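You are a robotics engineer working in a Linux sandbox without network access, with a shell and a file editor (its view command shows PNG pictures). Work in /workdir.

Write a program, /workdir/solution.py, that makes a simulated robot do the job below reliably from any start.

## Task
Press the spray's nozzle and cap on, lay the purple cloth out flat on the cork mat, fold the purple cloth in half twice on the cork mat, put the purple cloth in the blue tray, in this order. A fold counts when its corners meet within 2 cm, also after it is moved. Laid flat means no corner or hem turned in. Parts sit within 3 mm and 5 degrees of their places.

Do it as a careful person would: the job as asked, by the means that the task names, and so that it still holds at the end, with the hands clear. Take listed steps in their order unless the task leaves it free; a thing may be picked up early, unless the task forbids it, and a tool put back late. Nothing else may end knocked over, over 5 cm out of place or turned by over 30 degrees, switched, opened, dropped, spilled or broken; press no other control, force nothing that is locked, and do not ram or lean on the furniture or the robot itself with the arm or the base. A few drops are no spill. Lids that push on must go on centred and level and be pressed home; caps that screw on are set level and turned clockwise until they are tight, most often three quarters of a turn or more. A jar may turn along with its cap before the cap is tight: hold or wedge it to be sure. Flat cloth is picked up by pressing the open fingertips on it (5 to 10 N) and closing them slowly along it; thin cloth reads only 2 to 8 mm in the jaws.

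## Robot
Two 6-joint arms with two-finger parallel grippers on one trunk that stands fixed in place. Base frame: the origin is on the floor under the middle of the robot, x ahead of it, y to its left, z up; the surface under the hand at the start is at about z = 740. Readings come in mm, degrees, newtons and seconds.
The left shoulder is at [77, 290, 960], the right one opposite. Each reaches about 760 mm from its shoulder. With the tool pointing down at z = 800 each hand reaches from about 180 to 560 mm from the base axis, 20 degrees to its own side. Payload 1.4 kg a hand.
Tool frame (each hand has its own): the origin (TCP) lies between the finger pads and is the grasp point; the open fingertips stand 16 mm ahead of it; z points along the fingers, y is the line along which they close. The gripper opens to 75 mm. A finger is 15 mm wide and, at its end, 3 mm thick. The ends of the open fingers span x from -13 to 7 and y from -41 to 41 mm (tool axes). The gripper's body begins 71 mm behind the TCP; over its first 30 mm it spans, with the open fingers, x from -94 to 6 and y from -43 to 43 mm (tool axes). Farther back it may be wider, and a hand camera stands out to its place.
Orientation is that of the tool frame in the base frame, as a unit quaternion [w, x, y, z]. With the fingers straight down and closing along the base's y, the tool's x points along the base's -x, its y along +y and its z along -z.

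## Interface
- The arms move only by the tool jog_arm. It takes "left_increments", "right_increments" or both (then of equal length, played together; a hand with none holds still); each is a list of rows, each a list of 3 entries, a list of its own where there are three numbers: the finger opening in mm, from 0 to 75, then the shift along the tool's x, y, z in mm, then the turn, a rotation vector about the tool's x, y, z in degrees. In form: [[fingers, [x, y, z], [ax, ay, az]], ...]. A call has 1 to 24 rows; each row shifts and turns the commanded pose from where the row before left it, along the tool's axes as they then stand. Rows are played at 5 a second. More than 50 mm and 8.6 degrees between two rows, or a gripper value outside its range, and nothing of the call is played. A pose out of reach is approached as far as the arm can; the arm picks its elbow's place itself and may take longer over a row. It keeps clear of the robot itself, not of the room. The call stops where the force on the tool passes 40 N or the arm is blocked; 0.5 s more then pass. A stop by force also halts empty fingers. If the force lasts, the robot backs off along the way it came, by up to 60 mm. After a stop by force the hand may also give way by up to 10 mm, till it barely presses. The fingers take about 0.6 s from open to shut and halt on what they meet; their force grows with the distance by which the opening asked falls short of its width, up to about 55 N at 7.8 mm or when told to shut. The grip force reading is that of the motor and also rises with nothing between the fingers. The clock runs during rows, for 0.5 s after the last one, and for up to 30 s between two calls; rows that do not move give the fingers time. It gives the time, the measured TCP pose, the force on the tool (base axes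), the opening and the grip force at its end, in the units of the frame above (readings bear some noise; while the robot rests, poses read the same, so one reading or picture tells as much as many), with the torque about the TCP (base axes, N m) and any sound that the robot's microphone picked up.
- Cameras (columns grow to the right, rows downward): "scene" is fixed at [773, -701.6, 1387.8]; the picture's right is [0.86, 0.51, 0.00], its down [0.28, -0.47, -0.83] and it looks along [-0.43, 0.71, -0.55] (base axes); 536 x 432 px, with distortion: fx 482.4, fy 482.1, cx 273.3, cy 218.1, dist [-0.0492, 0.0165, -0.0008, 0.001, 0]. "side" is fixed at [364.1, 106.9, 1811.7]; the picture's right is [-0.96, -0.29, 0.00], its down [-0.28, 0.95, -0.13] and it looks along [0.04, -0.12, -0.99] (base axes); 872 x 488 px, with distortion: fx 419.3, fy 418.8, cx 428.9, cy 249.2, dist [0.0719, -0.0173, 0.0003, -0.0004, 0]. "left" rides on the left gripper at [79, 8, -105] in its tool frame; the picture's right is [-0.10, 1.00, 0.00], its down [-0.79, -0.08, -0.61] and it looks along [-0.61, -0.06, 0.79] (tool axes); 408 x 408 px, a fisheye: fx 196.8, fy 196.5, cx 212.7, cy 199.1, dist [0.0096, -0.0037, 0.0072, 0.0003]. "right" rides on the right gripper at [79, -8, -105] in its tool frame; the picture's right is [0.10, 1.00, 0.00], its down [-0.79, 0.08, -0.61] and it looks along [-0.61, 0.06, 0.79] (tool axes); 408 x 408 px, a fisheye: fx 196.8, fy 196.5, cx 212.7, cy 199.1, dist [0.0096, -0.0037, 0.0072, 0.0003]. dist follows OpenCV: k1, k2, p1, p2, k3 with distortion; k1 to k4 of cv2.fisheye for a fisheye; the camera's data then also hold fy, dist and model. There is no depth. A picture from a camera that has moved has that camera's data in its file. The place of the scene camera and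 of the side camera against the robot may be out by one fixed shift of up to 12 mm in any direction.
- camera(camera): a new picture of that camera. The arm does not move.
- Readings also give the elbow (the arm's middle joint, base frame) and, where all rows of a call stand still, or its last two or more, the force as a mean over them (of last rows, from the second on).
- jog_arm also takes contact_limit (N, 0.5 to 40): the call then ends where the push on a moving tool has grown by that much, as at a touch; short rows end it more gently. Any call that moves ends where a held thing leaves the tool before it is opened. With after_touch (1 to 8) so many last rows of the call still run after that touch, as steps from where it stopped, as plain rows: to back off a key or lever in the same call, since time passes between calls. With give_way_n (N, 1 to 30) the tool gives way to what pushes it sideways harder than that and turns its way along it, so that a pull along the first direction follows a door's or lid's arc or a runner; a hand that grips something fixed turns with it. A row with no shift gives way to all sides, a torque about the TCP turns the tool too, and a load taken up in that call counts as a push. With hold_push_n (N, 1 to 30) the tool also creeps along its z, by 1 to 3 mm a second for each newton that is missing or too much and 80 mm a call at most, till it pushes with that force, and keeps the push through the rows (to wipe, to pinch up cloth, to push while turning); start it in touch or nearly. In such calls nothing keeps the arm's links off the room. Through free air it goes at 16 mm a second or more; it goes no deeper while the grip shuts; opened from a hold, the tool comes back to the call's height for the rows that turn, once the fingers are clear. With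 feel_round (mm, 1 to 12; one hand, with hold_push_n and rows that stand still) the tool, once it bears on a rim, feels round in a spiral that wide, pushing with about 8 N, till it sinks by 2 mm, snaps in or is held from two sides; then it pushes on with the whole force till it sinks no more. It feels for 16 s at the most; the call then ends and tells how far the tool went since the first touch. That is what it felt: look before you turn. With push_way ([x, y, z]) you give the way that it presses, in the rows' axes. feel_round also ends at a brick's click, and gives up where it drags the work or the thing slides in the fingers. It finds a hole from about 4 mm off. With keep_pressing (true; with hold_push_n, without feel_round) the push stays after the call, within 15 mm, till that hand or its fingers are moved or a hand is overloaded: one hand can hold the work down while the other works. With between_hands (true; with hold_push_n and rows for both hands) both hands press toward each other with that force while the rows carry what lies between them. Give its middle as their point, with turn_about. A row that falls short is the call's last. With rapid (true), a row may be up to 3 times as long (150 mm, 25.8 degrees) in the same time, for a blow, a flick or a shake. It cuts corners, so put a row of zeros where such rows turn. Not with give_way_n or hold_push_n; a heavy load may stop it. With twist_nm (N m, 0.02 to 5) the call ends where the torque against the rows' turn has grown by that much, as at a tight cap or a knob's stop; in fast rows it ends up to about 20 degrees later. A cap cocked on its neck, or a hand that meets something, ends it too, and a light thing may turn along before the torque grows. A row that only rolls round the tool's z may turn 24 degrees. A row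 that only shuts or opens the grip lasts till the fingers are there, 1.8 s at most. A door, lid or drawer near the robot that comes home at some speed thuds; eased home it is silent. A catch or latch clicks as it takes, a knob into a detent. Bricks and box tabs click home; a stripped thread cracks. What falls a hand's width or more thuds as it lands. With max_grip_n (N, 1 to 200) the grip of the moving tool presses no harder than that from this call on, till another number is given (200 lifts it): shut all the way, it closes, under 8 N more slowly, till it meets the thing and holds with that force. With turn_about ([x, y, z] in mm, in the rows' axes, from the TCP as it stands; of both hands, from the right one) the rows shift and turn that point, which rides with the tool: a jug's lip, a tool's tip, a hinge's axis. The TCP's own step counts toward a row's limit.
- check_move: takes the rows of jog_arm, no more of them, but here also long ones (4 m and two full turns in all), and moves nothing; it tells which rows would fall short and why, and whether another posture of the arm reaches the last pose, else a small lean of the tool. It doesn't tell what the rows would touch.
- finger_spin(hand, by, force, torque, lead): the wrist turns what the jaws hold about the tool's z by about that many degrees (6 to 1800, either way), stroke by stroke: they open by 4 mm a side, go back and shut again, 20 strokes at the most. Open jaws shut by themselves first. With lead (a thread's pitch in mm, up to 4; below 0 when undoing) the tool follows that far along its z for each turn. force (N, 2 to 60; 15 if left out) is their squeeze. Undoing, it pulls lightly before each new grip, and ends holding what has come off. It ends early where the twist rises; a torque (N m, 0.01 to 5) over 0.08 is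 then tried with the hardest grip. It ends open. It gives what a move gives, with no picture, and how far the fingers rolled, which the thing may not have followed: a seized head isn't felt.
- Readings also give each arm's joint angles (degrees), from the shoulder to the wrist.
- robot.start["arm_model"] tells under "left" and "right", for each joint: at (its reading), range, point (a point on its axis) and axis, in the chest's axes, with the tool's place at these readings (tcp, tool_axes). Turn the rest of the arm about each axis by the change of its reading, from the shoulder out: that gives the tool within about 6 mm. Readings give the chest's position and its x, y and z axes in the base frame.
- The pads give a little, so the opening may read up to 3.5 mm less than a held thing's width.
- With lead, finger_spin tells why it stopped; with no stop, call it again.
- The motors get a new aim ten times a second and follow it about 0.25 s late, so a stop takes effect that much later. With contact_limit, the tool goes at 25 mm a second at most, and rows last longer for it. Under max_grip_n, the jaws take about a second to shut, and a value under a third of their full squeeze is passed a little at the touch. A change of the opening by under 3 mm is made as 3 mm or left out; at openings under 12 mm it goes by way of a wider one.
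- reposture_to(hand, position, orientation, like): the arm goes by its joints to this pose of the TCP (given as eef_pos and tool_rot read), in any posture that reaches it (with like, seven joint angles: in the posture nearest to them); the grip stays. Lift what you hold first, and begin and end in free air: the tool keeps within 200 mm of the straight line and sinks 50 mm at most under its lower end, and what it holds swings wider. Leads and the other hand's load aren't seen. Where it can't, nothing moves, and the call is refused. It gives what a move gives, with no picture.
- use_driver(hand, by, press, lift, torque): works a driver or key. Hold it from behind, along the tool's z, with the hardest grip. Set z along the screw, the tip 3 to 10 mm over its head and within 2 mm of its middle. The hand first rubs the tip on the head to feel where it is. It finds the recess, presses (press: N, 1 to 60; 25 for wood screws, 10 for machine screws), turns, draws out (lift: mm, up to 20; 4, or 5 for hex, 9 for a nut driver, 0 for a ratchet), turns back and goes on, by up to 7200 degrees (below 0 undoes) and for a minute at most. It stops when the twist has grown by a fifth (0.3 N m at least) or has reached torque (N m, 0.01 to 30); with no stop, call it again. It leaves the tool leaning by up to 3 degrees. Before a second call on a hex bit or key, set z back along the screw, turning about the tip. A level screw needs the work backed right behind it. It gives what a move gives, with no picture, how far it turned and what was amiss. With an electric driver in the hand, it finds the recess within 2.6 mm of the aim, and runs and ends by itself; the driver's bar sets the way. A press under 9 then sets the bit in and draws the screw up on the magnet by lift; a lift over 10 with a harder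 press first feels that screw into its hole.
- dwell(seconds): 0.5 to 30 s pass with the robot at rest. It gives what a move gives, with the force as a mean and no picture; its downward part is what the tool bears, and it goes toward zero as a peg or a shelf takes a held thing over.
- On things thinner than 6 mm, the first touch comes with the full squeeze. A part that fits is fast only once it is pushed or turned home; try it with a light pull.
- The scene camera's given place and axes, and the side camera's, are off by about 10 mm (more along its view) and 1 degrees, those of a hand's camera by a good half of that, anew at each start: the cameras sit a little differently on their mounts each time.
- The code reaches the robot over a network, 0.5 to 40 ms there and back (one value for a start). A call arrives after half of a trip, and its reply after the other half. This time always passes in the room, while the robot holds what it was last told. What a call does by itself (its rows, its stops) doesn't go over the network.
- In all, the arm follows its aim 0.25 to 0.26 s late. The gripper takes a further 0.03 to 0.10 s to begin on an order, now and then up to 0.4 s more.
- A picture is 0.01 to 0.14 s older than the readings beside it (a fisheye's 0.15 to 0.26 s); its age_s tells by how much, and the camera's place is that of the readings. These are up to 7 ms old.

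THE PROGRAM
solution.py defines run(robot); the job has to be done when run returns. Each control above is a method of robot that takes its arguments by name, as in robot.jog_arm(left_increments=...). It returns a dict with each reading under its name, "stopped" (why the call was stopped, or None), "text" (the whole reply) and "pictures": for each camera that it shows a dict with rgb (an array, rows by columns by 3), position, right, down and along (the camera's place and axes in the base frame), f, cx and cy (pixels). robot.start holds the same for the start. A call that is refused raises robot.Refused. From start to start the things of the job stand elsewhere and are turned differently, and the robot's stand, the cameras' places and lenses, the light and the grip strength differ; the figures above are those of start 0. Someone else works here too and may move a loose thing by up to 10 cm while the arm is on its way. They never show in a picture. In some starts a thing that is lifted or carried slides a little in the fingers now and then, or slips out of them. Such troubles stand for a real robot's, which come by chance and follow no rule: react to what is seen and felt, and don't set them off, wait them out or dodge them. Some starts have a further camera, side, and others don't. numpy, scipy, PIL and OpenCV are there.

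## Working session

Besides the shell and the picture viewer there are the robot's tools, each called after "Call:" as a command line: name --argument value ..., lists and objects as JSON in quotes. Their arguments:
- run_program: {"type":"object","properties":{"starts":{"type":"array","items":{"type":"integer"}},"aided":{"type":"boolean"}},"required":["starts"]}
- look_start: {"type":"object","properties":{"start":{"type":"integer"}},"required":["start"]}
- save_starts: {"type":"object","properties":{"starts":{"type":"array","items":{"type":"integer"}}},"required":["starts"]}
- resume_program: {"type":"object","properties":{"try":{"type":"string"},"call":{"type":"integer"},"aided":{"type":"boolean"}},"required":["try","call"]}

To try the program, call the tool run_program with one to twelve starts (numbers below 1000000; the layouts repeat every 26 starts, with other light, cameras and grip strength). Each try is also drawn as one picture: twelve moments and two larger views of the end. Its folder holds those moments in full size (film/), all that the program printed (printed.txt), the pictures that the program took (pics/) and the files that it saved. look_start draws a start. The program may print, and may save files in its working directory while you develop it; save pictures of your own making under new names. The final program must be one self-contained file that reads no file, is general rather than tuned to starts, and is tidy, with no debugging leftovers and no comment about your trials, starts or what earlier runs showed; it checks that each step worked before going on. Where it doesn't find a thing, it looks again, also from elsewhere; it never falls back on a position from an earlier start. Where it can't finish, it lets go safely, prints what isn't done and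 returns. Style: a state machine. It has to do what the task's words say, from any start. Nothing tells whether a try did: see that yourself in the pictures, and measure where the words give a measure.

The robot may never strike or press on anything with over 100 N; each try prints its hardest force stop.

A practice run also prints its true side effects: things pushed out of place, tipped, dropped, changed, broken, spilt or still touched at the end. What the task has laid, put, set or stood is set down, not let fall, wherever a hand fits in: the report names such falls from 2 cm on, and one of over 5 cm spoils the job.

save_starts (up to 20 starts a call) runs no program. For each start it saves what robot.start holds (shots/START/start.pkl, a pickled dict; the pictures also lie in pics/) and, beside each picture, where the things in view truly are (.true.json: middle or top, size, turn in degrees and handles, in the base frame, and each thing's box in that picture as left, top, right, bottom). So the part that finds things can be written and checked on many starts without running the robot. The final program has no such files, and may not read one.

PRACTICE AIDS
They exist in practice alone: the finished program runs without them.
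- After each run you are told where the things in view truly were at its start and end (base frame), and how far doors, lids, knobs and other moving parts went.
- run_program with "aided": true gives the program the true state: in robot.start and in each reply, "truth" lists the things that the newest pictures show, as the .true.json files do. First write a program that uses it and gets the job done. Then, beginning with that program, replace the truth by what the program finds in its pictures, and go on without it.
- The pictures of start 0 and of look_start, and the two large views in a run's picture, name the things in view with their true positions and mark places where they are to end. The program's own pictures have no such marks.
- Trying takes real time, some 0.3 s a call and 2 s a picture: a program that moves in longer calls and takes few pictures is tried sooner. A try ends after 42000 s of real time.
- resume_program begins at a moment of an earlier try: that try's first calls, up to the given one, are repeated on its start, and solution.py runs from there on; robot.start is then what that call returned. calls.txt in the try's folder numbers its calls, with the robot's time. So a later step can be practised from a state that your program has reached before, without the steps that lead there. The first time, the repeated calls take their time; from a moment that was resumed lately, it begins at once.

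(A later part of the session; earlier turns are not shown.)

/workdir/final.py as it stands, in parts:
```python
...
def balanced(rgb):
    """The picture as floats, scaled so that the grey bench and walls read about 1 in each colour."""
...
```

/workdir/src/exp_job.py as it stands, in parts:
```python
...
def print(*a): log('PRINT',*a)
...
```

```bash
cd /workdir; cat src/calib.py; sed -n 1,80p src/clothsee.py
```

```text
# ---------------------------------------------------------------- calibration on the cork mat

TABLE_Z, MAT_Z = 740.0, 743.0
MAT_HALF = vec(180.0, 190.0)
OPEN = 75.0
FINGER_TIP = vec(4.7, 1.7, 15.2)


def balanced(rgb):
    """The picture as floats, scaled so that the grey bench and walls read about 1 in each colour."""
    image = cv2.GaussianBlur(rgb.astype(np.float32), (0, 0), 0.6)
    pixels = image[::3, ::3].reshape(-1, 3)
    top = pixels.max(1)
    grey = pixels[(pixels.min(1) > 0.72 * top) & (top > 0.45 * np.percentile(top, 97))]
    return image / np.maximum(np.median(grey if len(grey) > 50 else pixels, axis=0), 1.0)


def blobs(mask, smallest):
    """The connected parts of a mask, largest first."""
    count, labels, stats, _ = cv2.connectedComponentsWithStats(mask.astype(np.uint8))
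    order = 1 + np.argsort(-stats[1:, 4])
    return [labels == i for i in order if stats[i, 4] >= smallest]


def outline(mask, image, reach=4.0):
    """Points on a mask's border, their outward normals and the image's profile across it."""
    contours = cv2.findContours(mask.astype(np.uint8), cv2.RETR_EXTERNAL, cv2.CHAIN_APPROX_NONE)[0]
    points = np.vstack([c[:, 0] for c in contours])
    rows, columns = np.gradient(cv2.GaussianBlur(mask.astype(np.float32), (0, 0), 1.5))
    normals = -unit(np.stack([columns, rows], -1)[points[:, 1], points[:, 0]])
    grid = (points[:, None] + normals[:, None] * np.linspace(-reach, reach, 17)[:, None]).astype(np.float32)
    return points, normals, cv2.remap(image, grid[..., 0], grid[..., 1], cv2.INTER_LINEAR)


def crossing(profile, reach=4.0):
    """Where each profile passes from its inner to its outer level, in pixels from its middle."""
    inner, outer = profile[:, :2].mean(1, keepdims=True), profile[:, -2:].mean(1, keepdims=True)
    share = np.clip((profile - outer) / (inner - outer + 1e-9), -0.2, 1.2)
    return (share[:, 1:] + share[:, :-1]).mean(1) * reach - reach


def mat_edges(view):
    """Pixels where cork meets the bare bench."""
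    red, green, blue = np.moveaxis(view.image, -1, 0)
    total = red + green + blue + 0.2
    parts = blobs((red - blue > 0.15 * total) & (green - blue > 0.04 * total) & (red - green > 0.06 * total), 300)
    if not parts:
        return np.zeros((0, 2))
    points, normals, profile = outline(np.any(parts, axis=0), view.image)
    inner, outer = profile[:, :2].mean(1), profile[:, -2:].mean(1)
    bench = (outer[:, 2] > 1.6 * inner[:, 2]) & (outer[:, 1] > 1.05 * inner[:, 1]) & (outer.min(1) > 0.75 * outer.max(1))
    edges = points + normals * crossing(profile[..., 2])[:, None]
    return edges[bench][::2]


class Mat:
    """The cork mat. Its first estimate fixes the frame that both arms and all cameras are fitted to."""

    def __init__(self, centre, yaw):
        self.centre = at_height(centre, MAT_Z)
        self.axes = rot(2, yaw)

    @classmethod
    def find(cls, views):
        points = [view.on_plane(mat_edges(view), MAT_Z)[:, :2] for view in views]
        points = np.vstack(points)
        points = points[(points[:, 0] > 100.0) & (norm(points) < 1200.0)]
        if len(points) < 100:
            return None
        middle = np.percentile(points, [3, 97], axis=0).mean(0)

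        def misfit(x):
            return (np.abs((points - x[:2]) @ rot(2, x[2])[:2, :2]) - MAT_HALF).max(1)

        fits = [least_squares(misfit, [*middle, yaw], loss="cauchy", f_scale=15.0) for yaw in (-30.0, 0.0, 30.0)]
        best = min(fits, key=lambda fit: fit.cost)
        if np.median(np.abs(best.fun)) > 25.0:
            return None
        return cls(best.x[:2], (best.x[2] + 45.0) % 90.0 - 45.0)

    def local(self, points):
        return ((points - self.centre) @ self.axes)[..., :2]

    def ground(self, point):
        return MAT_Z if (np.abs(self.local(point)) < MAT_HALF).all() else TABLE_Z

    def near(self, point):
        """Whether a point lies on the part of the bench where the spray's parts can be."""
        return bool((np.abs(self.local(point) - [80.0, -150.0]) < [310.0, 350.0]).all())

    def edge_misfit(self, rays, origin, axes):
        """The angle by which each ray misses the mat's nearest edge."""
        origin, rays = (origin - self.centre) @ self.axes, rays @ axes.T @ self.axes
        hits = (origin + rays * (-origin[2] / np.minimum(rays[:, 2:], -0.01)))[:, :2]
        across = (np.abs(hits) - MAT_HALF).argmax(1)
        side = np.sign(hits[np.arange(len(hits)), across])
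        out = side * MAT_HALF[across] - origin[across]
        down = np.where(out * side < 0, TABLE_Z - MAT_Z, 0.0) - origin[2]
        miss = rays[np.arange(len(rays)), across] * down - rays[:, 2] * out
        return miss / np.hypot(out, down), np.abs(hits).min(1) < MAT_HALF[0] - 15.0

    def locate(self, view, spread):
        """Move a view to where the mat's edges say it is, within spread (degrees, mm) of its place.

        Returns the information matrix of the edges alone, or None if they don't fit."""
        rays = view.local_rays(mat_edges(view))
        if len(rays) < 40:
            return None
        prior = np.repeat(spread, 3)

        def misfit(x, rays):
            return self.edge_misfit(rays, view.origin + x[3:], from_rotvec(x[:3]) @ view.axes)[0] * view.focal[0]

        x = np.zeros(6)
        for scale in (8.0, 2.5, 0.8, 0.3):
            for _ in range(6):
                miss = misfit(x, rays)
                slope = np.column_stack([(misfit(x + d, rays) - miss) / 1e-3 for d in np.eye(6) * 1e-3])
                straight = self.edge_misfit(rays, view.origin + x[3:], from_rotvec(x[:3]) @ view.axes)[1]
                weight = straight * (np.abs(slope).max(1) < 50.0) / (scale ** 2 + miss ** 2) / 4.0
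                information = slope.T @ (slope * weight[:, None])
                x -= np.linalg.solve(information + np.diag(prior ** -2.0), slope.T @ (weight * miss) + x / prior ** 2)
        if np.mean(np.abs(misfit(x, rays)) < 0.8) < 0.6 or np.abs(x / prior).max() > 6.0:
            return None
        view.origin, view.axes = view.origin + x[3:], from_rotvec(x[:3]) @ view.axes
        return information


def finger_tips(view, expected):
    """Pixels of the two dark fingertips near where they are expected, or None."""
    found = []
    for u, v in np.round(expected).astype(int):
        patch = cv2.resize(view.image[v - 30:v + 40, u - 30:u + 30, 0], None, fx=4, fy=4, interpolation=cv2.INTER_CUBIC)
        parts = [part for part in blobs(patch < 0.7 * np.median(patch[:40]), 2000) if part[-1].any()]
        if not parts or parts[0][:12].any():
            return None
        top = parts[0].any(1).argmax()
        middle = int(np.flatnonzero(parts[0][top]).mean())
        if not 30 < middle < 210 or top > 230:
            return None
        window = patch[top - 12:top + 24, middle - 24:middle + 24]
        behind = window[:4]
        if behind.min() < 0.8 * behind.max():
            return None
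        dark = window < (behind.mean() + np.percentile(window[16:], 10)) / 2
        first = dark.any(1).argmax()
        column = np.nonzero(dark[first:first + 6])[1].mean()
        found.append([u - 30 + (middle - 24 + column + 0.5) / 4 - 0.5, v - 30 + (top - 12 + first) / 4 - 0.5])
    return np.array(found)


class TrueArm:
    """Maps joint readings to the hand's true pose, fitted to what the hand's camera sees.

    Unknowns: joint zeros, give under load, the base's turn and place, the camera's turn and place."""

    USUAL = vec(0, 0, 0, 0, 0, 0, .04, .05, .5, .7, 0, -.7, 0, 0, 0, 0, 0, 0, 0, 0, 0, 0)
    SPREAD = vec(2, 1.5, 1.5, 3, 2, 3, .04, .06, .3, .4, .7, .7, 3, 20, 20, 8, .5, .5, .5, 6, 6, 7)
    PLAY = np.repeat([0.15, 0.8], 3)

    def __init__(self, kinematics, mount):
        self.kin, self.mount = kinematics, mount
        self.x = self.USUAL.copy()
        self.poses, self.tips = [], []

    def _give(self, q, x):
        return x[..., :6] + np.pad(x[..., 6:10] * self.kin.load(q), [(0, 0)] * (q.ndim - 1) + [(1, 1)])

    def tool(self, q, x=None):
        x = self.x if x is None else x
        point, axes = self.kin.forward(q + self._give(q, x))
        turn = from_rotvec(x[10:13])
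        return (point - self.kin.base) @ turn.T + self.kin.base + x[13:16], turn @ axes

    def joints(self, point, axes):
        """The readings at which the tool truly has this pose."""
        turn = from_rotvec(self.x[10:13])
        true = self.kin.inverse((point - self.kin.base - self.x[13:16]) @ turn + self.kin.base, turn.T @ axes)
        return true - self._give(true - self.x[:6], self.x)

    def camera_mount(self, x=None):
        x = self.x if x is None else x
        return self.mount[0] + x[19:22], from_rotvec(x[16:19]) @ self.mount[1]

    def camera(self, q, x=None):
        point, axes = self.tool(q, x)
        origin, turn = self.camera_mount(x)
        return point + axes @ origin, axes @ turn

    def tip_points(self, width, x=None):
        """The fingertips in the camera's axes."""
        origin, turn = self.camera_mount(x)
        tips = FINGER_TIP * [[1, -1, 1], [1, 1, 1]] + np.multiply.outer(width, [[0, -0.5, 0], [0, 0.5, 0]])
        return (tips - origin) @ turn

    def learn(self, view, q, width, mat):
        """Refit the model with what a view of the hand's camera shows."""
        view.origin, view.axes = self.camera(q)
        tips = finger_tips(view, view.pixels(self.tip_points(width))) if width > OPEN - 0.5 else None
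        if tips is not None:
            self.tips.append(view.local_rays(tips))
        information = mat.locate(view, (3.0, 15.0) if len(self.poses) < 6 else (0.6, 3.0))
        if information is not None:
            blurred = np.linalg.inv(np.linalg.inv(information + 1e-6 * np.eye(6)) + np.diag(self.PLAY ** 2))
            self.poses.append((q, view.origin, view.axes, np.linalg.cholesky(blurred).T))
            self.fit()

    def fit(self):
        q, origins, axes, weights = (np.array(column) for column in zip(*self.poses))

        def misfit(scaled):
            x = self.USUAL + scaled * self.SPREAD
            origin, turn = self.camera(q, x)
            error = np.hstack([to_rotvec(turn @ axes.transpose(0, 2, 1)), origin - origins])
            parts = [apply(weights, error).ravel(), scaled]
            if self.tips:
                parts.append((unit(self.tip_points(OPEN, x)) - np.median(self.tips, axis=0)).ravel() / 0.001)
            return np.concatenate(parts)

        start = (self.x - self.USUAL) / self.SPREAD
        self.x = self.USUAL + least_squares(misfit, start, loss="soft_l1", f_scale=2.0, max_nfev=8).x * self.SPREAD



# ---------------------------------------------------------------- seeing the cloth

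SIDE = 297.0


def purple(image):
    """How purple each pixel is, from 0 to 1."""
    red, green, blue = np.moveaxis(image / (image.sum(-1, keepdims=True) + 0.08), -1, 0)
    return np.clip(np.minimum((red + blue) / 2.0 - green, 3.0 * (np.minimum(red, blue) - green)) / 0.075, 0.0, 1.0)


def bare(image):
    """How surely each pixel shows the bench, the mat or the tray, from 0 to 1."""
    return (1.0 - purple(image)) * ((image.max(-1) > 0.55) | (image[..., 0] > 1.5 * image[..., 2] + 0.05))


class TopMap:
    """A plan of the bench at 1 mm a cell; rows run along x and columns along y."""

    def __init__(self, low, high):
        self.low = np.asarray(low, float)[:2]
        x, y = np.meshgrid(np.arange(low[0], high[0]), np.arange(low[1], high[1]), indexing="ij")
        self.xy = np.stack([x, y], -1)

    def of(self, view, image, z):
        return view.sample(image, np.dstack([self.xy, np.full(self.xy.shape[:2], z)]))


def cloth_map(views, plan, z=MAT_Z + 2.0):
    """Cells that some view shows purple and none shows as bare bench, mat or tray."""
    cloth, ground = (np.max([plan.of(view, kind(view.image), z) for view in views], axis=0) for kind in (purple, bare))
    return (cloth > 0.5) & (ground < 0.5)


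class Outline:
    """The cloth's outline on the bench, as points 1 mm apart, with its convex corners."""

    def __init__(self, mask, plan, views):
        self.mask, self.plan, self.views = mask, plan, views
        contour = max(cv2.findContours(mask.astype(np.uint8), cv2.RETR_EXTERNAL, cv2.CHAIN_APPROX_NONE)[0], key=len)
        points = ndimage.gaussian_filter1d(contour[:, 0, ::-1] + plan.low, 1.5, axis=0, mode="wrap")
        points = np.vstack([points, points[:1]])
        length = np.concatenate([[0.0], np.cumsum(norm(np.diff(points, axis=0)))])
        steps = np.arange(0.0, length[-1], 1.0)
        self.points = np.column_stack([np.interp(steps, length, column) for column in points.T] + [0 * steps + MAT_Z])
        self.area = cv2.contourArea(contour) / SIDE ** 2
        self.centre = at_height(plan.xy[mask].mean(0), MAT_Z)
        if self.turning(20).sum() < 0:
            self.points = self.points[::-1]
        turning = self.turning(22)
        peaks = (turning == ndimage.maximum_filter1d(turning, 41, mode="wrap")) & (turning > 28.0)
        self.corners = [Corner(self, index) for index in np.flatnonzero(peaks)]

    def turning(self, reach):
        ahead = np.roll(self.points, -reach, 0) - self.points
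        return wrap(heading(ahead) - heading(np.roll(ahead, reach, 0)))

    def stretch(self, first, last):
        return self.points[np.arange(first, last) % len(self.points)]


class Corner:
    """A convex corner of the outline: its point, its inner angle and the direction into the cloth."""

    def __init__(self, outline, index):
        self.index = index
        self.point = outline.points[index]
        back, ahead = outline.stretch(index - 40, index - 8)[::-1], outline.stretch(index + 8, index + 40)
        self.sides = [unit(side[16:].mean(0) - side[:16].mean(0)) for side in (back, ahead)]
        self.angle = np.degrees(np.arccos(np.clip(self.sides[0] @ self.sides[1], -1.0, 1.0)))
        self.inward = unit(unit(back.mean(0) - self.point) + unit(ahead.mean(0) - self.point))


class Quad:
    """Four straight lines fitted to an outline. The corners run anticlockwise."""

    def __init__(self, outline):
        points = outline.points
```

```bash
cd /workdir; cat tools/py; cat > /tmp/w1.py <<'E'
import sys,glob,numpy as np,cv2
from PIL import Image
import final as S
d='runs/143_start89/pics/'
names=['006_left','034_right','037_right','041_right','045_right','049_right','052_right','056_right','444_left','445_right','461_left','462_right']
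rows=[]
for n in names:
    rgb=np.array(Image.open(d+n+'.png').convert('RGB'))
    b=S.balanced(rgb)
    gain=cv2.GaussianBlur(rgb.astype(np.float32),(0,0),0.6)[204,204]/b[204,204]
    print(n,gain.round(0))
    im=np.hstack([rgb,np.clip(b*190,0,255).astype(np.uint8)])
    rows.append(cv2.resize(im,None,fx=0.6,fy=0.6,interpolation=cv2.INTER_AREA))
Image.fromarray(np.vstack([np.hstack(rows[i:i+3]) for i in range(0,12,3)])).save('view/a.png')
E
tools/py tools/final.py; tools/py /tmp/w1.py
```

```text
#!/bin/bash
cd /workdir; PYTHONPATH=/workdir/tools:$PYTHONPATH python3 "$@"
lines 2455 PAR inlined 0 undefined set()
unused ['__init__']
long lines 1
lines 2455 PAR inlined 0 undefined set()
unused ['__init__']
long lines 1Traceback (most recent call last):
  File "/tmp/w1.py", line 9, in <module>
    b=S.balanced(rgb)
      ^^^^^^^^^^
AttributeError: module 'final' has no attribute 'balanced'
```

View /workdir/view/a.png

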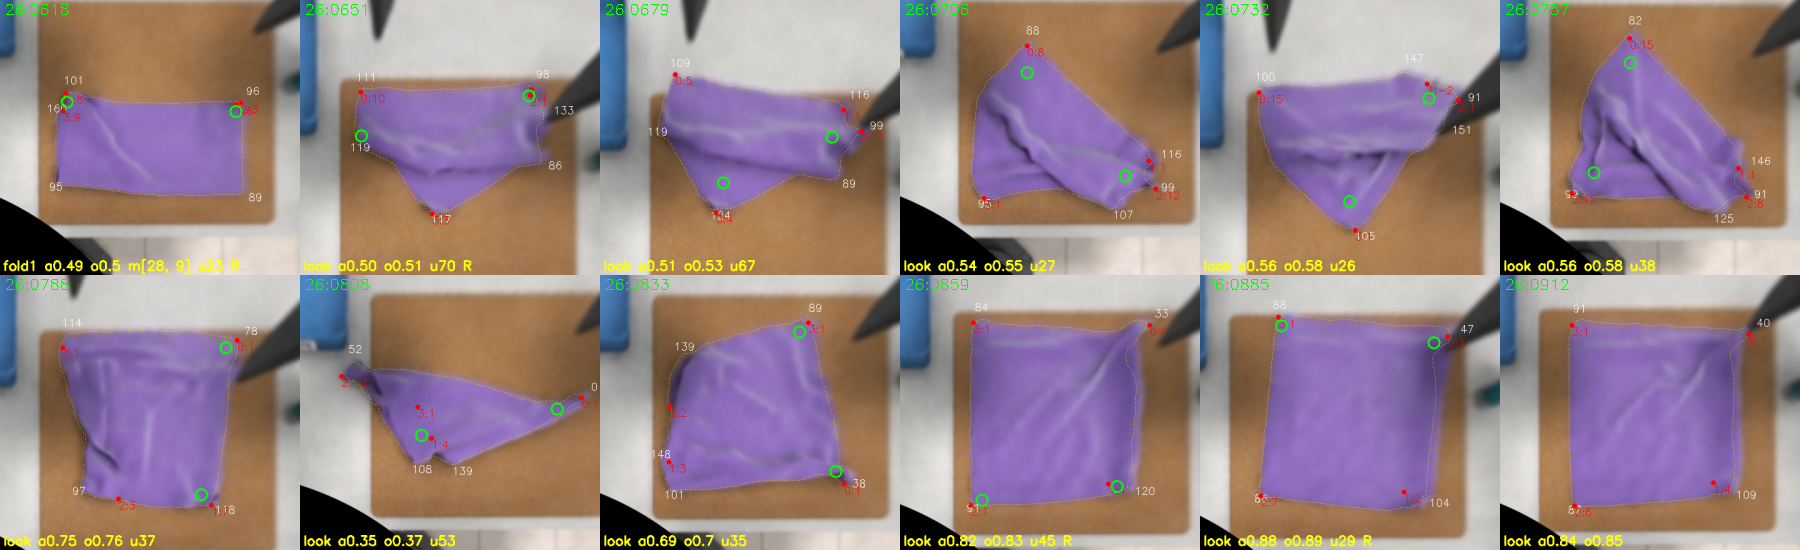

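```bash
cd /workdir; sed -i 's/^import final as S/import importlib.util as U; sp=U.spec_from_file_location("S","\/workdir\/final.py"); S=U.module_from_spec(sp); sp.loader.exec_module(S)/' /tmp/w1.py; python3 /tmp/w1.py
```

```text
006_left [166. 164. 147.]
034_right [254. 254. 254.]
037_right [254. 254. 254.]
041_right [254. 254. 254.]
045_right [254. 254. 254.]
049_right [254. 254. 254.]
052_right [255. 255. 254.]
056_right [254. 254. 254.]
444_left [191. 190. 170.]
445_right [254. 254. 254.]
461_left [190. 189. 168.]
462_right [254. 254. 254.]
```

View /workdir/view/a.png

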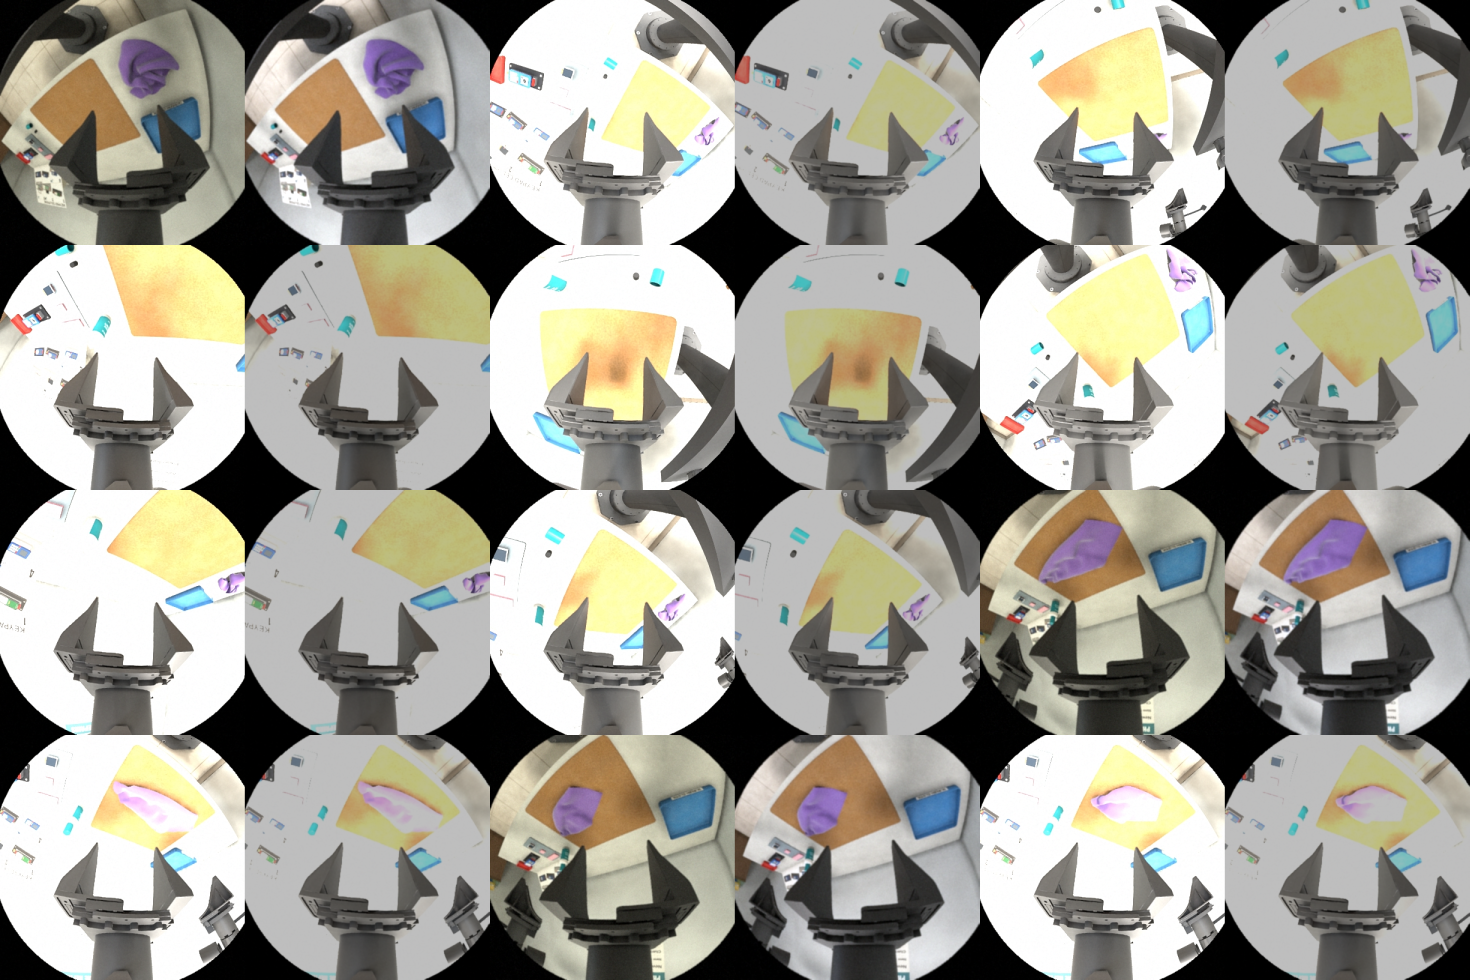

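```bash
cd /workdir; ls shots | wc -l; ls shots | tr '\n' ' '; cat > /tmp/w2.py <<'E'
import sys,glob,re,numpy as np,cv2
from PIL import Image
seen={}
for d in sorted(glob.glob('runs/*_start*/pics'))+sorted(glob.glob('shots/*/pics')):
    k=int(re.search(r'(\d+)/pics',d)[1])
    if k in seen: continue
    r={}
    for cam in('left','right','scene','side'):
        f=glob.glob(d+'/000_%s.png'%cam)
        if not f: continue
        rgb=np.array(Image.open(f[0]).convert('RGB')).astype(np.float32)
        p=rgb[::3,::3].reshape(-1,3); top=p.max(1)
        g=p[(p.min(1)>.72*top)&(top>.45*np.percentile(top,97))]
        r[cam]=np.median(g if len(g)>50 else p,axis=0)
    if r: seen[k]=r
print(len(seen))
for cam in('left','right','scene','side'):
    v=sorted((int(r[cam].mean()),k) for k,r in seen.items() if cam in r)
    print(cam,len(v),v[:6],v[len(v)//2],v[-10:])
E
python3 /tmp/w2.py
```

```text
40
0 1 10 11 12 13 14 15 16 17 18 19 2 20 21 22 23 24 25 26 27 28 29 3 30 31 32 33 34 35 36 37 38 39 4 5 6 7 8 9 74
left 74 [(132, 34), (133, 76), (135, 45), (137, 35), (137, 80), (139, 9)] (159, 74) [(177, 31), (177, 85), (179, 19), (179, 63), (180, 14), (181, 12), (182, 23), (183, 20), (184, 15), (184, 33)]
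right 74 [(129, 72), (132, 82), (139, 3), (144, 2), (144, 15), (145, 27)] (169, 21) [(183, 16), (183, 87), (186, 28), (188, 8), (195, 63), (202, 104), (208, 18), (248, 98), (250, 85), (254, 89)]
scene 74 [(117, 9), (132, 2), (134, 100), (136, 42), (139, 59), (143, 27)] (165, 35) [(180, 4), (182, 66), (183, 10), (183, 23), (183, 38), (185, 18), (187, 86), (189, 37), (199, 33), (254, 29)]
side 74 [(127, 21), (130, 78), (131, 1), (133, 76), (135, 14), (136, 39)] (153, 71) [(172, 54), (173, 74), (175, 33), (176, 86), (178, 98), (186, 18), (186, 87), (190, 6), (190, 41), (195, 37)]
```

Call:
save_starts --starts '[1000,1001,1002,1003,1004,1005,1006,1007,1008,1009,1010,1011,1012,1013,1014,1015,1016,1017,1018,1019]'

```text
shots/1000: start.pkl, pics/000_scene.true.json, pics/000_right.true.json, pics/000_left.true.json, pics/000_side.true.json
shots/1001: start.pkl, pics/000_scene.true.json, pics/000_right.true.json, pics/000_left.true.json, pics/000_side.true.json
shots/1002: start.pkl, pics/000_scene.true.json, pics/000_right.true.json, pics/000_left.true.json, pics/000_side.true.json
shots/1003: start.pkl, pics/000_scene.true.json, pics/000_right.true.json, pics/000_left.true.json, pics/000_side.true.json
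shots/1004: start.pkl, pics/000_scene.true.json, pics/000_right.true.json, pics/000_left.true.json, pics/000_side.true.json
shots/1005: start.pkl, pics/000_scene.true.json, pics/000_right.true.json, pics/000_left.true.json, pics/000_side.true.json
shots/1006: start.pkl, pics/000_scene.true.json, pics/000_right.true.json, pics/000_left.true.json, pics/000_side.true.json
shots/1007: start.pkl, pics/000_scene.true.json, pics/000_right.true.json, pics/000_left.true.json, pics/000_side.true.json
shots/1008: start.pkl, pics/000_scene.true.json, pics/000_right.true.json, pics/000_left.true.json, pics/000_side.true.json
shots/1009: start.pkl, pics/000_scene.true.json, pics/000_right.true.json, pics/000_left.true.json, pics/000_side.true.json
shots/1010: start.pkl, pics/000_scene.true.json, pics/000_right.true.json, pics/000_left.true.json, pics/000_side.true.json
shots/1011: start.pkl, pics/000_scene.true.json, pics/000_right.true.json, pics/000_left.true.json, pics/000_side.true.json
shots/1012: start.pkl, pics/000_scene.true.json, pics/000_right.true.json, pics/000_left.true.json, pics/000_side.true.json
shots/1013: start.pkl, pics/000_scene.true.json, pics/000_right.true.json, pics/000_left.true.json, pics/000_side.true.json
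shots/1014: start.pkl, pics/000_scene.true.json, pics/000_right.true.json, pics/000_left.true.json, pics/000_side.true.json
shots/1015: start.pkl, pics/000_scene.true.json, pics/000_right.true.json, pics/000_left.true.json, pics/000_side.true.json
shots/1016: start.pkl, pics/000_scene.true.json, pics/000_right.true.json, pics/000_left.true.json, pics/000_side.true.json
shots/1017: start.pkl, pics/000_scene.true.json, pics/000_right.true.json, pics/000_left.true.json, pics/000_side.true.json
shots/1018: start.pkl, pics/000_scene.true.json, pics/000_right.true.json, pics/000_left.true.json, pics/000_side.true.json
shots/1019: start.pkl, pics/000_scene.true.json, pics/000_right.true.json, pics/000_left.true.json, pics/000_side.true.json
```

```bash
cd /workdir; python3 /tmp/w2.py; sed -n 80,400p src/clothsee.py
```

```text
94
left 94 [(132, 34), (133, 76), (133, 1014), (135, 45), (137, 35), (137, 80)] (161, 103) [(180, 14), (181, 12), (181, 1007), (182, 23), (183, 20), (183, 1017), (184, 15), (184, 33), (190, 1011), (191, 1006)]
right 94 [(129, 72), (131, 1002), (132, 82), (139, 3), (144, 2), (144, 15)] (168, 1003) [(195, 63), (195, 1012), (199, 1017), (202, 104), (203, 1005), (207, 1006), (208, 18), (248, 98), (250, 85), (254, 89)]
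scene 94 [(117, 9), (132, 2), (134, 100), (136, 42), (137, 1000), (138, 1009)] (164, 54) [(183, 23), (183, 38), (185, 18), (187, 86), (187, 1010), (188, 1019), (189, 37), (199, 33), (202, 1012), (254, 29)]
side 94 [(120, 1002), (127, 21), (129, 1014), (130, 78), (131, 1), (133, 76)] (156, 91) [(178, 98), (179, 1017), (183, 1006), (183, 1007), (186, 18), (186, 87), (190, 6), (190, 41), (195, 37), (197, 1009)]
        points = outline.points
        box = np.pad(cv2.boxPoints(cv2.minAreaRect(points[:, :2].astype(np.float32))), [(0, 0), (0, 1)], constant_values=MAT_Z)
        corners = box[np.argsort(heading(box - box.mean(0)))].astype(float)
        for _ in range(4):
            ways = np.roll(corners, -1, 0) - corners
            share = ((points[:, None] - corners) * ways).sum(-1) / norm(ways) ** 2
            off = np.cross(points[:, None] - corners, unit(ways))[..., 2]
            lines = []
            for k in range(4):
                near = (np.abs(off).argmin(1) == k) & (np.abs(share[:, k] - 0.5) < 0.42)
                slope, shift = np.polyfit(share[near, k], off[near, k], 1) if near.sum() > 20 else (0.0, 0.0)
                out = np.cross(unit(ways[k]), UP)
                lines.append((corners[k] + shift * out, ways[k] + slope * out))
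            corners = np.array([p + u * np.cross(q - p, v)[2] / np.cross(u, v)[2] for (p, u), (q, v) in zip(lines[-1:] + lines, lines)])
        self.corners, self.centre = corners, corners.mean(0)
        self.ways = np.roll(corners, -1, 0) - corners
        self.sides = norm(self.ways)
        self.gaps = norm(points[:, None] - corners).min(0)
        self.wobble = np.abs(off).min(1).max()


class Tray:
    """The blue tray: a square with a low rim."""

    HALF, FLOOR, RIM = 108.0, 744.0, 770.0

    def __init__(self, centre, yaw):
        self.centre, self.axes = at_height(centre, self.FLOOR), rot(2, yaw)

    @classmethod
    def find(cls, views, mat):
        """The tray, if the views together show all of it."""
        plan = TopMap(mat.centre - [250.0, 100.0, 0.0], mat.centre + [480.0, 620.0, 0.0])
        mask = np.zeros(plan.xy.shape[:2], bool)
        for view in views:
            red, green, blue = np.moveaxis(view.image / (view.image.sum(-1, keepdims=True) + 0.1), -1, 0)
            shown = ((green - red > 0.05) & (blue - green > 0.06)).astype(np.float32)
            mask |= (plan.of(view, shown, cls.FLOOR) > 0.5) & (plan.of(view, shown, cls.RIM) > 0.5)
        patches = blobs(mask, 5000)
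        if not patches:
            return None
        centre, sides, yaw = cv2.minAreaRect(plan.xy[patches[0]].astype(np.float32))
        log('   tray', np.array(centre) - mat.centre[:2], np.array(sides), yaw)
        return cls(centre, (yaw + 45.0) % 90.0 - 45.0) if np.abs(np.array(sides) - 2.0 * cls.HALF).max() < 22.0 else None

    def local(self, points):
        return ((points - self.centre) @ self.axes)[..., :2]

    def beside(self, points):
        """How far points lie from the rim, seen from above."""
        return np.abs(np.abs(self.local(points)).max(-1) - self.HALF)
```

Call:
save_starts --starts '[1020,1021,1022,1023,1024,1025,1026,1027,1028,1029,1030,1031,1032,1033,1034,1035,1036,1037,1038,1039]'

```text
shots/1020: start.pkl, pics/000_scene.true.json, pics/000_right.true.json, pics/000_left.true.json, pics/000_side.true.json
shots/1021: start.pkl, pics/000_scene.true.json, pics/000_right.true.json, pics/000_left.true.json, pics/000_side.true.json
shots/1022: start.pkl, pics/000_scene.true.json, pics/000_right.true.json, pics/000_left.true.json, pics/000_side.true.json
shots/1023: start.pkl, pics/000_scene.true.json, pics/000_right.true.json, pics/000_left.true.json, pics/000_side.true.json
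shots/1024: start.pkl, pics/000_scene.true.json, pics/000_right.true.json, pics/000_left.true.json, pics/000_side.true.json
shots/1025: start.pkl, pics/000_scene.true.json, pics/000_right.true.json, pics/000_left.true.json, pics/000_side.true.json
shots/1026: start.pkl, pics/000_scene.true.json, pics/000_right.true.json, pics/000_left.true.json, pics/000_side.true.json
shots/1027: start.pkl, pics/000_scene.true.json, pics/000_right.true.json, pics/000_left.true.json, pics/000_side.true.json
shots/1028: start.pkl, pics/000_scene.true.json, pics/000_right.true.json, pics/000_left.true.json, pics/000_side.true.json
shots/1029: start.pkl, pics/000_scene.true.json, pics/000_right.true.json, pics/000_left.true.json, pics/000_side.true.json
shots/1030: start.pkl, pics/000_scene.true.json, pics/000_right.true.json, pics/000_left.true.json, pics/000_side.true.json
shots/1031: start.pkl, pics/000_scene.true.json, pics/000_right.true.json, pics/000_left.true.json, pics/000_side.true.json
shots/1032: start.pkl, pics/000_scene.true.json, pics/000_right.true.json, pics/000_left.true.json, pics/000_side.true.json
shots/1033: start.pkl, pics/000_scene.true.json, pics/000_right.true.json, pics/000_left.true.json, pics/000_side.true.json
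shots/1034: start.pkl, pics/000_scene.true.json, pics/000_right.true.json, pics/000_left.true.json, pics/000_side.true.json
shots/1035: start.pkl, pics/000_scene.true.json, pics/000_right.true.json, pics/000_left.true.json, pics/000_side.true.json
shots/1036: start.pkl, pics/000_scene.true.json, pics/000_right.true.json, pics/000_left.true.json, pics/000_side.true.json
shots/1037: start.pkl, pics/000_scene.true.json, pics/000_right.true.json, pics/000_left.true.json, pics/000_side.true.json
shots/1038: start.pkl, pics/000_scene.true.json, pics/000_right.true.json, pics/000_left.true.json, pics/000_side.true.json
shots/1039: start.pkl, pics/000_scene.true.json, pics/000_right.true.json, pics/000_left.true.json, pics/000_side.true.json
```

Call:
save_starts --starts '[1040,1041,1042,1043,1044,1045,1046,1047,1048,1049,1050,1051,1052,1053,1054,1055,1056,1057,1058,1059]'

```text
shots/1040: start.pkl, pics/000_scene.true.json, pics/000_right.true.json, pics/000_left.true.json, pics/000_side.true.json
shots/1041: start.pkl, pics/000_scene.true.json, pics/000_right.true.json, pics/000_left.true.json, pics/000_side.true.json
shots/1042: start.pkl, pics/000_scene.true.json, pics/000_right.true.json, pics/000_left.true.json, pics/000_side.true.json
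shots/1043: start.pkl, pics/000_scene.true.json, pics/000_right.true.json, pics/000_left.true.json, pics/000_side.true.json
shots/1044: start.pkl, pics/000_scene.true.json, pics/000_right.true.json, pics/000_left.true.json, pics/000_side.true.json
shots/1045: start.pkl, pics/000_scene.true.json, pics/000_right.true.json, pics/000_left.true.json, pics/000_side.true.json
shots/1046: start.pkl, pics/000_scene.true.json, pics/000_right.true.json, pics/000_left.true.json, pics/000_side.true.json
shots/1047: start.pkl, pics/000_scene.true.json, pics/000_right.true.json, pics/000_left.true.json, pics/000_side.true.json
shots/1048: start.pkl, pics/000_scene.true.json, pics/000_right.true.json, pics/000_left.true.json, pics/000_side.true.json
shots/1049: start.pkl, pics/000_scene.true.json, pics/000_right.true.json, pics/000_left.true.json, pics/000_side.true.json
shots/1050: start.pkl, pics/000_scene.true.json, pics/000_right.true.json, pics/000_left.true.json, pics/000_side.true.json
shots/1051: start.pkl, pics/000_scene.true.json, pics/000_right.true.json, pics/000_left.true.json, pics/000_side.true.json
shots/1052: start.pkl, pics/000_scene.true.json, pics/000_right.true.json, pics/000_left.true.json, pics/000_side.true.json
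shots/1053: start.pkl, pics/000_scene.true.json, pics/000_right.true.json, pics/000_left.true.json, pics/000_side.true.json
shots/1054: start.pkl, pics/000_scene.true.json, pics/000_right.true.json, pics/000_left.true.json, pics/000_side.true.json
shots/1055: start.pkl, pics/000_scene.true.json, pics/000_right.true.json, pics/000_left.true.json, pics/000_side.true.json
shots/1056: start.pkl, pics/000_scene.true.json, pics/000_right.true.json, pics/000_left.true.json, pics/000_side.true.json
shots/1057: start.pkl, pics/000_scene.true.json, pics/000_right.true.json, pics/000_left.true.json, pics/000_side.true.json
shots/1058: start.pkl, pics/000_scene.true.json, pics/000_right.true.json, pics/000_left.true.json, pics/000_side.true.json
shots/1059: start.pkl, pics/000_scene.true.json, pics/000_right.true.json, pics/000_left.true.json, pics/000_side.true.json
```

Call:
save_starts --starts '[1060,1061,1062,1063,1064,1065,1066,1067,1068,1069,1070,1071,1072,1073,1074,1075,1076,1077,1078,1079]'

```text
shots/1060: start.pkl, pics/000_scene.true.json, pics/000_right.true.json, pics/000_left.true.json, pics/000_side.true.json
shots/1061: start.pkl, pics/000_scene.true.json, pics/000_right.true.json, pics/000_left.true.json, pics/000_side.true.json
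shots/1062: start.pkl, pics/000_scene.true.json, pics/000_right.true.json, pics/000_left.true.json, pics/000_side.true.json
shots/1063: start.pkl, pics/000_scene.true.json, pics/000_right.true.json, pics/000_left.true.json, pics/000_side.true.json
shots/1064: start.pkl, pics/000_scene.true.json, pics/000_right.true.json, pics/000_left.true.json, pics/000_side.true.json
shots/1065: start.pkl, pics/000_scene.true.json, pics/000_right.true.json, pics/000_left.true.json, pics/000_side.true.json
shots/1066: start.pkl, pics/000_scene.true.json, pics/000_right.true.json, pics/000_left.true.json, pics/000_side.true.json
shots/1067: start.pkl, pics/000_scene.true.json, pics/000_right.true.json, pics/000_left.true.json, pics/000_side.true.json
shots/1068: start.pkl, pics/000_scene.true.json, pics/000_right.true.json, pics/000_left.true.json, pics/000_side.true.json
shots/1069: start.pkl, pics/000_scene.true.json, pics/000_right.true.json, pics/000_left.true.json, pics/000_side.true.json
shots/1070: start.pkl, pics/000_scene.true.json, pics/000_right.true.json, pics/000_left.true.json, pics/000_side.true.json
shots/1071: start.pkl, pics/000_scene.true.json, pics/000_right.true.json, pics/000_left.true.json, pics/000_side.true.json
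shots/1072: start.pkl, pics/000_scene.true.json, pics/000_right.true.json, pics/000_left.true.json, pics/000_side.true.json
shots/1073: start.pkl, pics/000_scene.true.json, pics/000_right.true.json, pics/000_left.true.json, pics/000_side.true.json
shots/1074: start.pkl, pics/000_scene.true.json, pics/000_right.true.json, pics/000_left.true.json, pics/000_side.true.json
shots/1075: start.pkl, pics/000_scene.true.json, pics/000_right.true.json, pics/000_left.true.json, pics/000_side.true.json
shots/1076: start.pkl, pics/000_scene.true.json, pics/000_right.true.json, pics/000_left.true.json, pics/000_side.true.json
shots/1077: start.pkl, pics/000_scene.true.json, pics/000_right.true.json, pics/000_left.true.json, pics/000_side.true.json
shots/1078: start.pkl, pics/000_scene.true.json, pics/000_right.true.json, pics/000_left.true.json, pics/000_side.true.json
shots/1079: start.pkl, pics/000_scene.true.json, pics/000_right.true.json, pics/000_left.true.json, pics/000_side.true.json
```

```bash
cd /workdir; python3 /tmp/w2.py
```

```text
154
left 154 [(127, 1039), (127, 1074), (128, 1071), (132, 34), (133, 76), (133, 1014)] (161, 104) [(185, 1021), (186, 1043), (186, 1069), (188, 1024), (190, 1011), (191, 1006), (191, 1037), (191, 1070), (196, 1063), (210, 1055)]
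right 154 [(110, 1054), (128, 1079), (129, 72), (131, 1002), (132, 82), (138, 1067)] (168, 12) [(203, 1005), (204, 1070), (205, 1078), (207, 1006), (208, 18), (209, 1034), (212, 1021), (248, 98), (250, 85), (254, 89)]
scene 154 [(117, 9), (127, 1050), (128, 1074), (131, 1062), (132, 2), (134, 100)] (163, 47) [(186, 1046), (187, 86), (187, 1010), (188, 1019), (188, 1024), (189, 37), (199, 33), (201, 1042), (202, 1012), (254, 29)]
side 154 [(120, 1002), (121, 1053), (127, 21), (129, 1014), (129, 1039), (130, 78)] (155, 0) [(179, 1065), (183, 1006), (183, 1007), (183, 1034), (186, 18), (186, 87), (190, 6), (190, 41), (195, 37), (197, 1009)]
```

```bash
cd /workdir; cat > /tmp/w3.py <<'E'
import sys,glob,re,numpy as np,cv2
from PIL import Image
def num(f): return int(re.search(r'(\d+)_\w+\.png',f)[1])
ims=[]
for k in (89,85,98):
    fs=sorted(glob.glob(f'runs/143_start{k}/pics/*_right.png'),key=num)
    fs=[f for f in fs if num(f)>450]
    sel=[fs[int(i)] for i in np.linspace(0,len(fs)-1,6)] if k!=89 else [f'runs/143_start89/pics/{n}_right.png' for n in (445,502,673,767,801,824)]
    for f in sel: ims.append(np.array(Image.open(f).convert('RGB')))
for f in ('shots/1054/pics/000_right.png','shots/1055/pics/000_left.png','shots/1021/pics/000_right.png','shots/29/pics/000_scene.png','shots/9/pics/000_scene.png','shots/1039/pics/000_left.png'):
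    ims.append(cv2.resize(np.array(Image.open(f).convert('RGB')),(408,408)))
ims=[cv2.resize(i,(300,300),interpolation=cv2.INTER_AREA) for i in ims]
Image.fromarray(np.vstack([np.hstack(ims[i:i+6]) for i in range(0,24,6)])).save('view/a.png')
a=np.array(Image.open('runs/143_start89/pics/445_right.png').convert('RGB'))
print(a[60:200:6,260].tolist())
E
python3 /tmp/w3.py; cat src/pile.py
```

```text
[[255, 255, 169], [255, 255, 172], [253, 250, 165], [255, 255, 173], [255, 238, 163], [254, 198, 136], [254, 212, 249], [255, 227, 255], [255, 242, 255], [253, 254, 254], [252, 229, 252], [255, 233, 255], [255, 255, 255], [255, 239, 254], [254, 237, 253], [255, 255, 255], [253, 253, 254], [253, 253, 183], [255, 255, 168], [255, 255, 167], [255, 251, 162], [222, 196, 136], [146, 142, 134], [149, 148, 140]]


# ---------------------------------------------------------------- judging a fold

def line_filters(across=1.2, length=4.0):
    """Filters that answer to thin dark lines of every direction."""
    x, y = np.mgrid[-10:11, -10:11]
    filters = []
    for cos, sin, _ in along(np.arange(0.0, 180.0, 15.0)):
        a, b = (x * cos + y * sin) / across, (y * cos - x * sin) / length
        bell = np.exp(-(a ** 2 + b ** 2) / 2.0)
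        kernel = (a ** 2 - np.average(a ** 2, weights=bell)) * bell
        filters.append(kernel / kernel[kernel > 0.0].sum())
    return filters


def layer_edges(view, grid):
    """On a grid of 1 mm: where a view shows cloth, and how plainly it shows the dark line that the edge of a layer makes."""
    cloth = ndimage.binary_opening(view.sample(purple(view.image), grid) > 0.5)
    hidden = ndimage.binary_opening(~cloth & (view.sample(bare(view.image), grid) < 0.5), iterations=2)
    inner = ndimage.binary_erosion(cloth, iterations=2, border_value=1) & ~ndimage.binary_dilation(hidden, iterations=7)
    shade = np.log(view.sample(view.image.sum(-1), grid) + 0.05)
    shade = shade[tuple(ndimage.distance_transform_edt(~inner, return_distances=False, return_indices=True))]
    answers = np.array([cv2.filter2D(shade, -1, kernel) for kernel in line_filters()])
    grain = 1.48 * np.median(np.abs(answers[:, inner])) if inner.any() else 0.0
    return cloth, inner * answers.max(0) / np.hypot(4.0 * grain, 0.015)


class Pile:
    """Corners that lie on each other, as a close view shows them: the outline's outermost points and the top layer's corner.

    The top layer's rim is where rays from within it first meet an edge. Where its corner stands up, the rim is blunt or notched."""

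    def __init__(self, view, hold, z):
        self.hold, steps = hold, np.arange(-35.0, 110.0)
        grid = hold.grid(steps, steps, z)
        cloth, edges = layer_edges(view, grid)
        patches = blobs(cloth, 3000)
        if not patches:
            raise Failed("the cloth's corners are not to be seen")
        cells = np.argwhere(patches[0])
        cells = cells[norm(cells - cells[cells.sum(1).argmin()]) < 45.0]
        points = [cells[(cells @ way[:2]).argmin()] for way in along(vec(20.0, 45.0, 70.0, 79.0))]
        seed, ways = np.min(points, axis=0) + 40.0, -along(np.arange(5.0, 86.0, 2.0))[:, :2]
        rays = np.moveaxis(seed + ways[:, None] * np.arange(0.0, 80.0, 0.5)[:, None], -1, 0)
        inside = ndimage.map_coordinates(patches[0].astype(float), rays, order=1) > 0.5
        stops = (ndimage.map_coordinates(edges, rays, order=1) > 1.0) | (inside[:, ::-1].cumsum(1)[:, ::-1] == 0)
        rim = seed + ways * 0.5 * ndimage.median_filter(stops.argmax(1), 5, mode="nearest")[:, None]
        points.append(rim[rim.sum(1) < rim.sum(1).min() + 2.0].mean(0))
        self.top = grid[0, 0] + points[-1] @ [hold.way, hold.side]
        before, middle, after = (np.pad(rim, [(0, 0), (0, 1)])[k:len(rim) - 12 + k] for k in (0, 6, 12))
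        notch = np.cross(unit(after - before), middle - before)[:, 2]
        blunt = (points[-1].sum() - rim[norm(rim - points[-1]) < 22.0].min(0).sum()) / np.sqrt(2.0)
        self.spread = pdist(points).max()
        points += [middle[notch.argmax(), :2]] if notch.max() > 3.0 else []
        self.apart = np.hypot(pdist(points).max(), np.interp(blunt, (5.0, 10.0), (7.0, 17.0)))


def eye_on(rig, point, bearing):
    """A close view from above of a corner that points to a bearing, by that hand whose camera gets there best."""
    wish, options = unit(UP + 0.09 * along(bearing)), []
    for arm in rig.arms:
        mount, back = arm.model.camera_mount()[0], -along(outward(arm, point))
        for nearer, aside, distance in itertools.product((0.0, 0.15, 0.3, 0.5, 0.8), (0.0, -0.2, 0.2), (160.0, 210.0)):
            way = unit(wish + nearer * back + aside * np.cross(UP, back))
            sights = -unit(way * distance + along(bearing) * vec(-15.0, 60.0)[:, None]) @ POSTURES
            good = ((np.abs(sights[..., 0] + 0.15) < 0.32) & (sights[..., 2] > 0.75)).all(1)
            points, axes = point + way * distance - POSTURES[good] @ mount, POSTURES[good]
            costs = strain(arm, points, axes, (0.0, -30.0)) + 30.0 * norm(sights[good, :, :2].mean(1) + [0.25, 0.0])
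            options.append((costs.min() + 90.0 * norm(way - wish) + 0.3 * distance, arm, points[costs.argmin()], axes[costs.argmin()]))
    cost, arm, *pose = min(options, key=lambda option: option[0])
    if cost > 1000.0:
        raise Failed("no camera gets near the cloth's corners")
    glide(rig, {each: pose if each is arm else home(each) for each in rig.arms}, {arm: [OPEN]})
    return arm.look()


def pile_at(rig, quad, bearing):
    """The corners that point to a bearing from the middle of a folded cloth."""
    hold = Hold.on(quad, along(bearing + 135.0), along(bearing - 135.0), 10.0, 10.0)
    view = eye_on(rig, hold.pin, heading(-hold.way - hold.side))
    note(view, hold, bearing, 85)
    return Pile(view, hold, MAT_Z + 7.0)


def press_down(rig, found):
    """Stroke a corner that stands up outward with the right hand's fingertips, and hold it down for a while."""
    arm, inward = rig.right, unit(found.hold.way + found.hold.side)
    spot = at_height(found.top, MAT_Z)
    _, postures, cost = rake_postures({arm: Hold(spot, inward, inward, 0.0, 0.0)})
    if cost > 1000.0:
        raise Failed("the cloth's corners are out of reach")
    glide(rig, {arm: tip_pose(spot + inward * 30.0 + UP * 70.0, postures[arm]), rig.left: home(rig.left)}, {arm: [10.0]})
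    lower(rig, {arm: spot + inward * 30.0}, postures, 10.0, 20.0, 2)
    rig.play({arm: path(arm.aimed, (arm.aimed[0] - inward * 27.0 - UP * 6.0, arm.aimed[1]), 5.0)})
    pile('stroked')
    for _ in range(2):
        stroke(rig, {arm: np.zeros(3)}, (10.0, 10.0), 5.0)
    pile('pressed'); held('press', {arm: Hold(spot, inward, np.cross(UP, inward), 0.)})
    rise(rig, [arm])
    pile('left')
```

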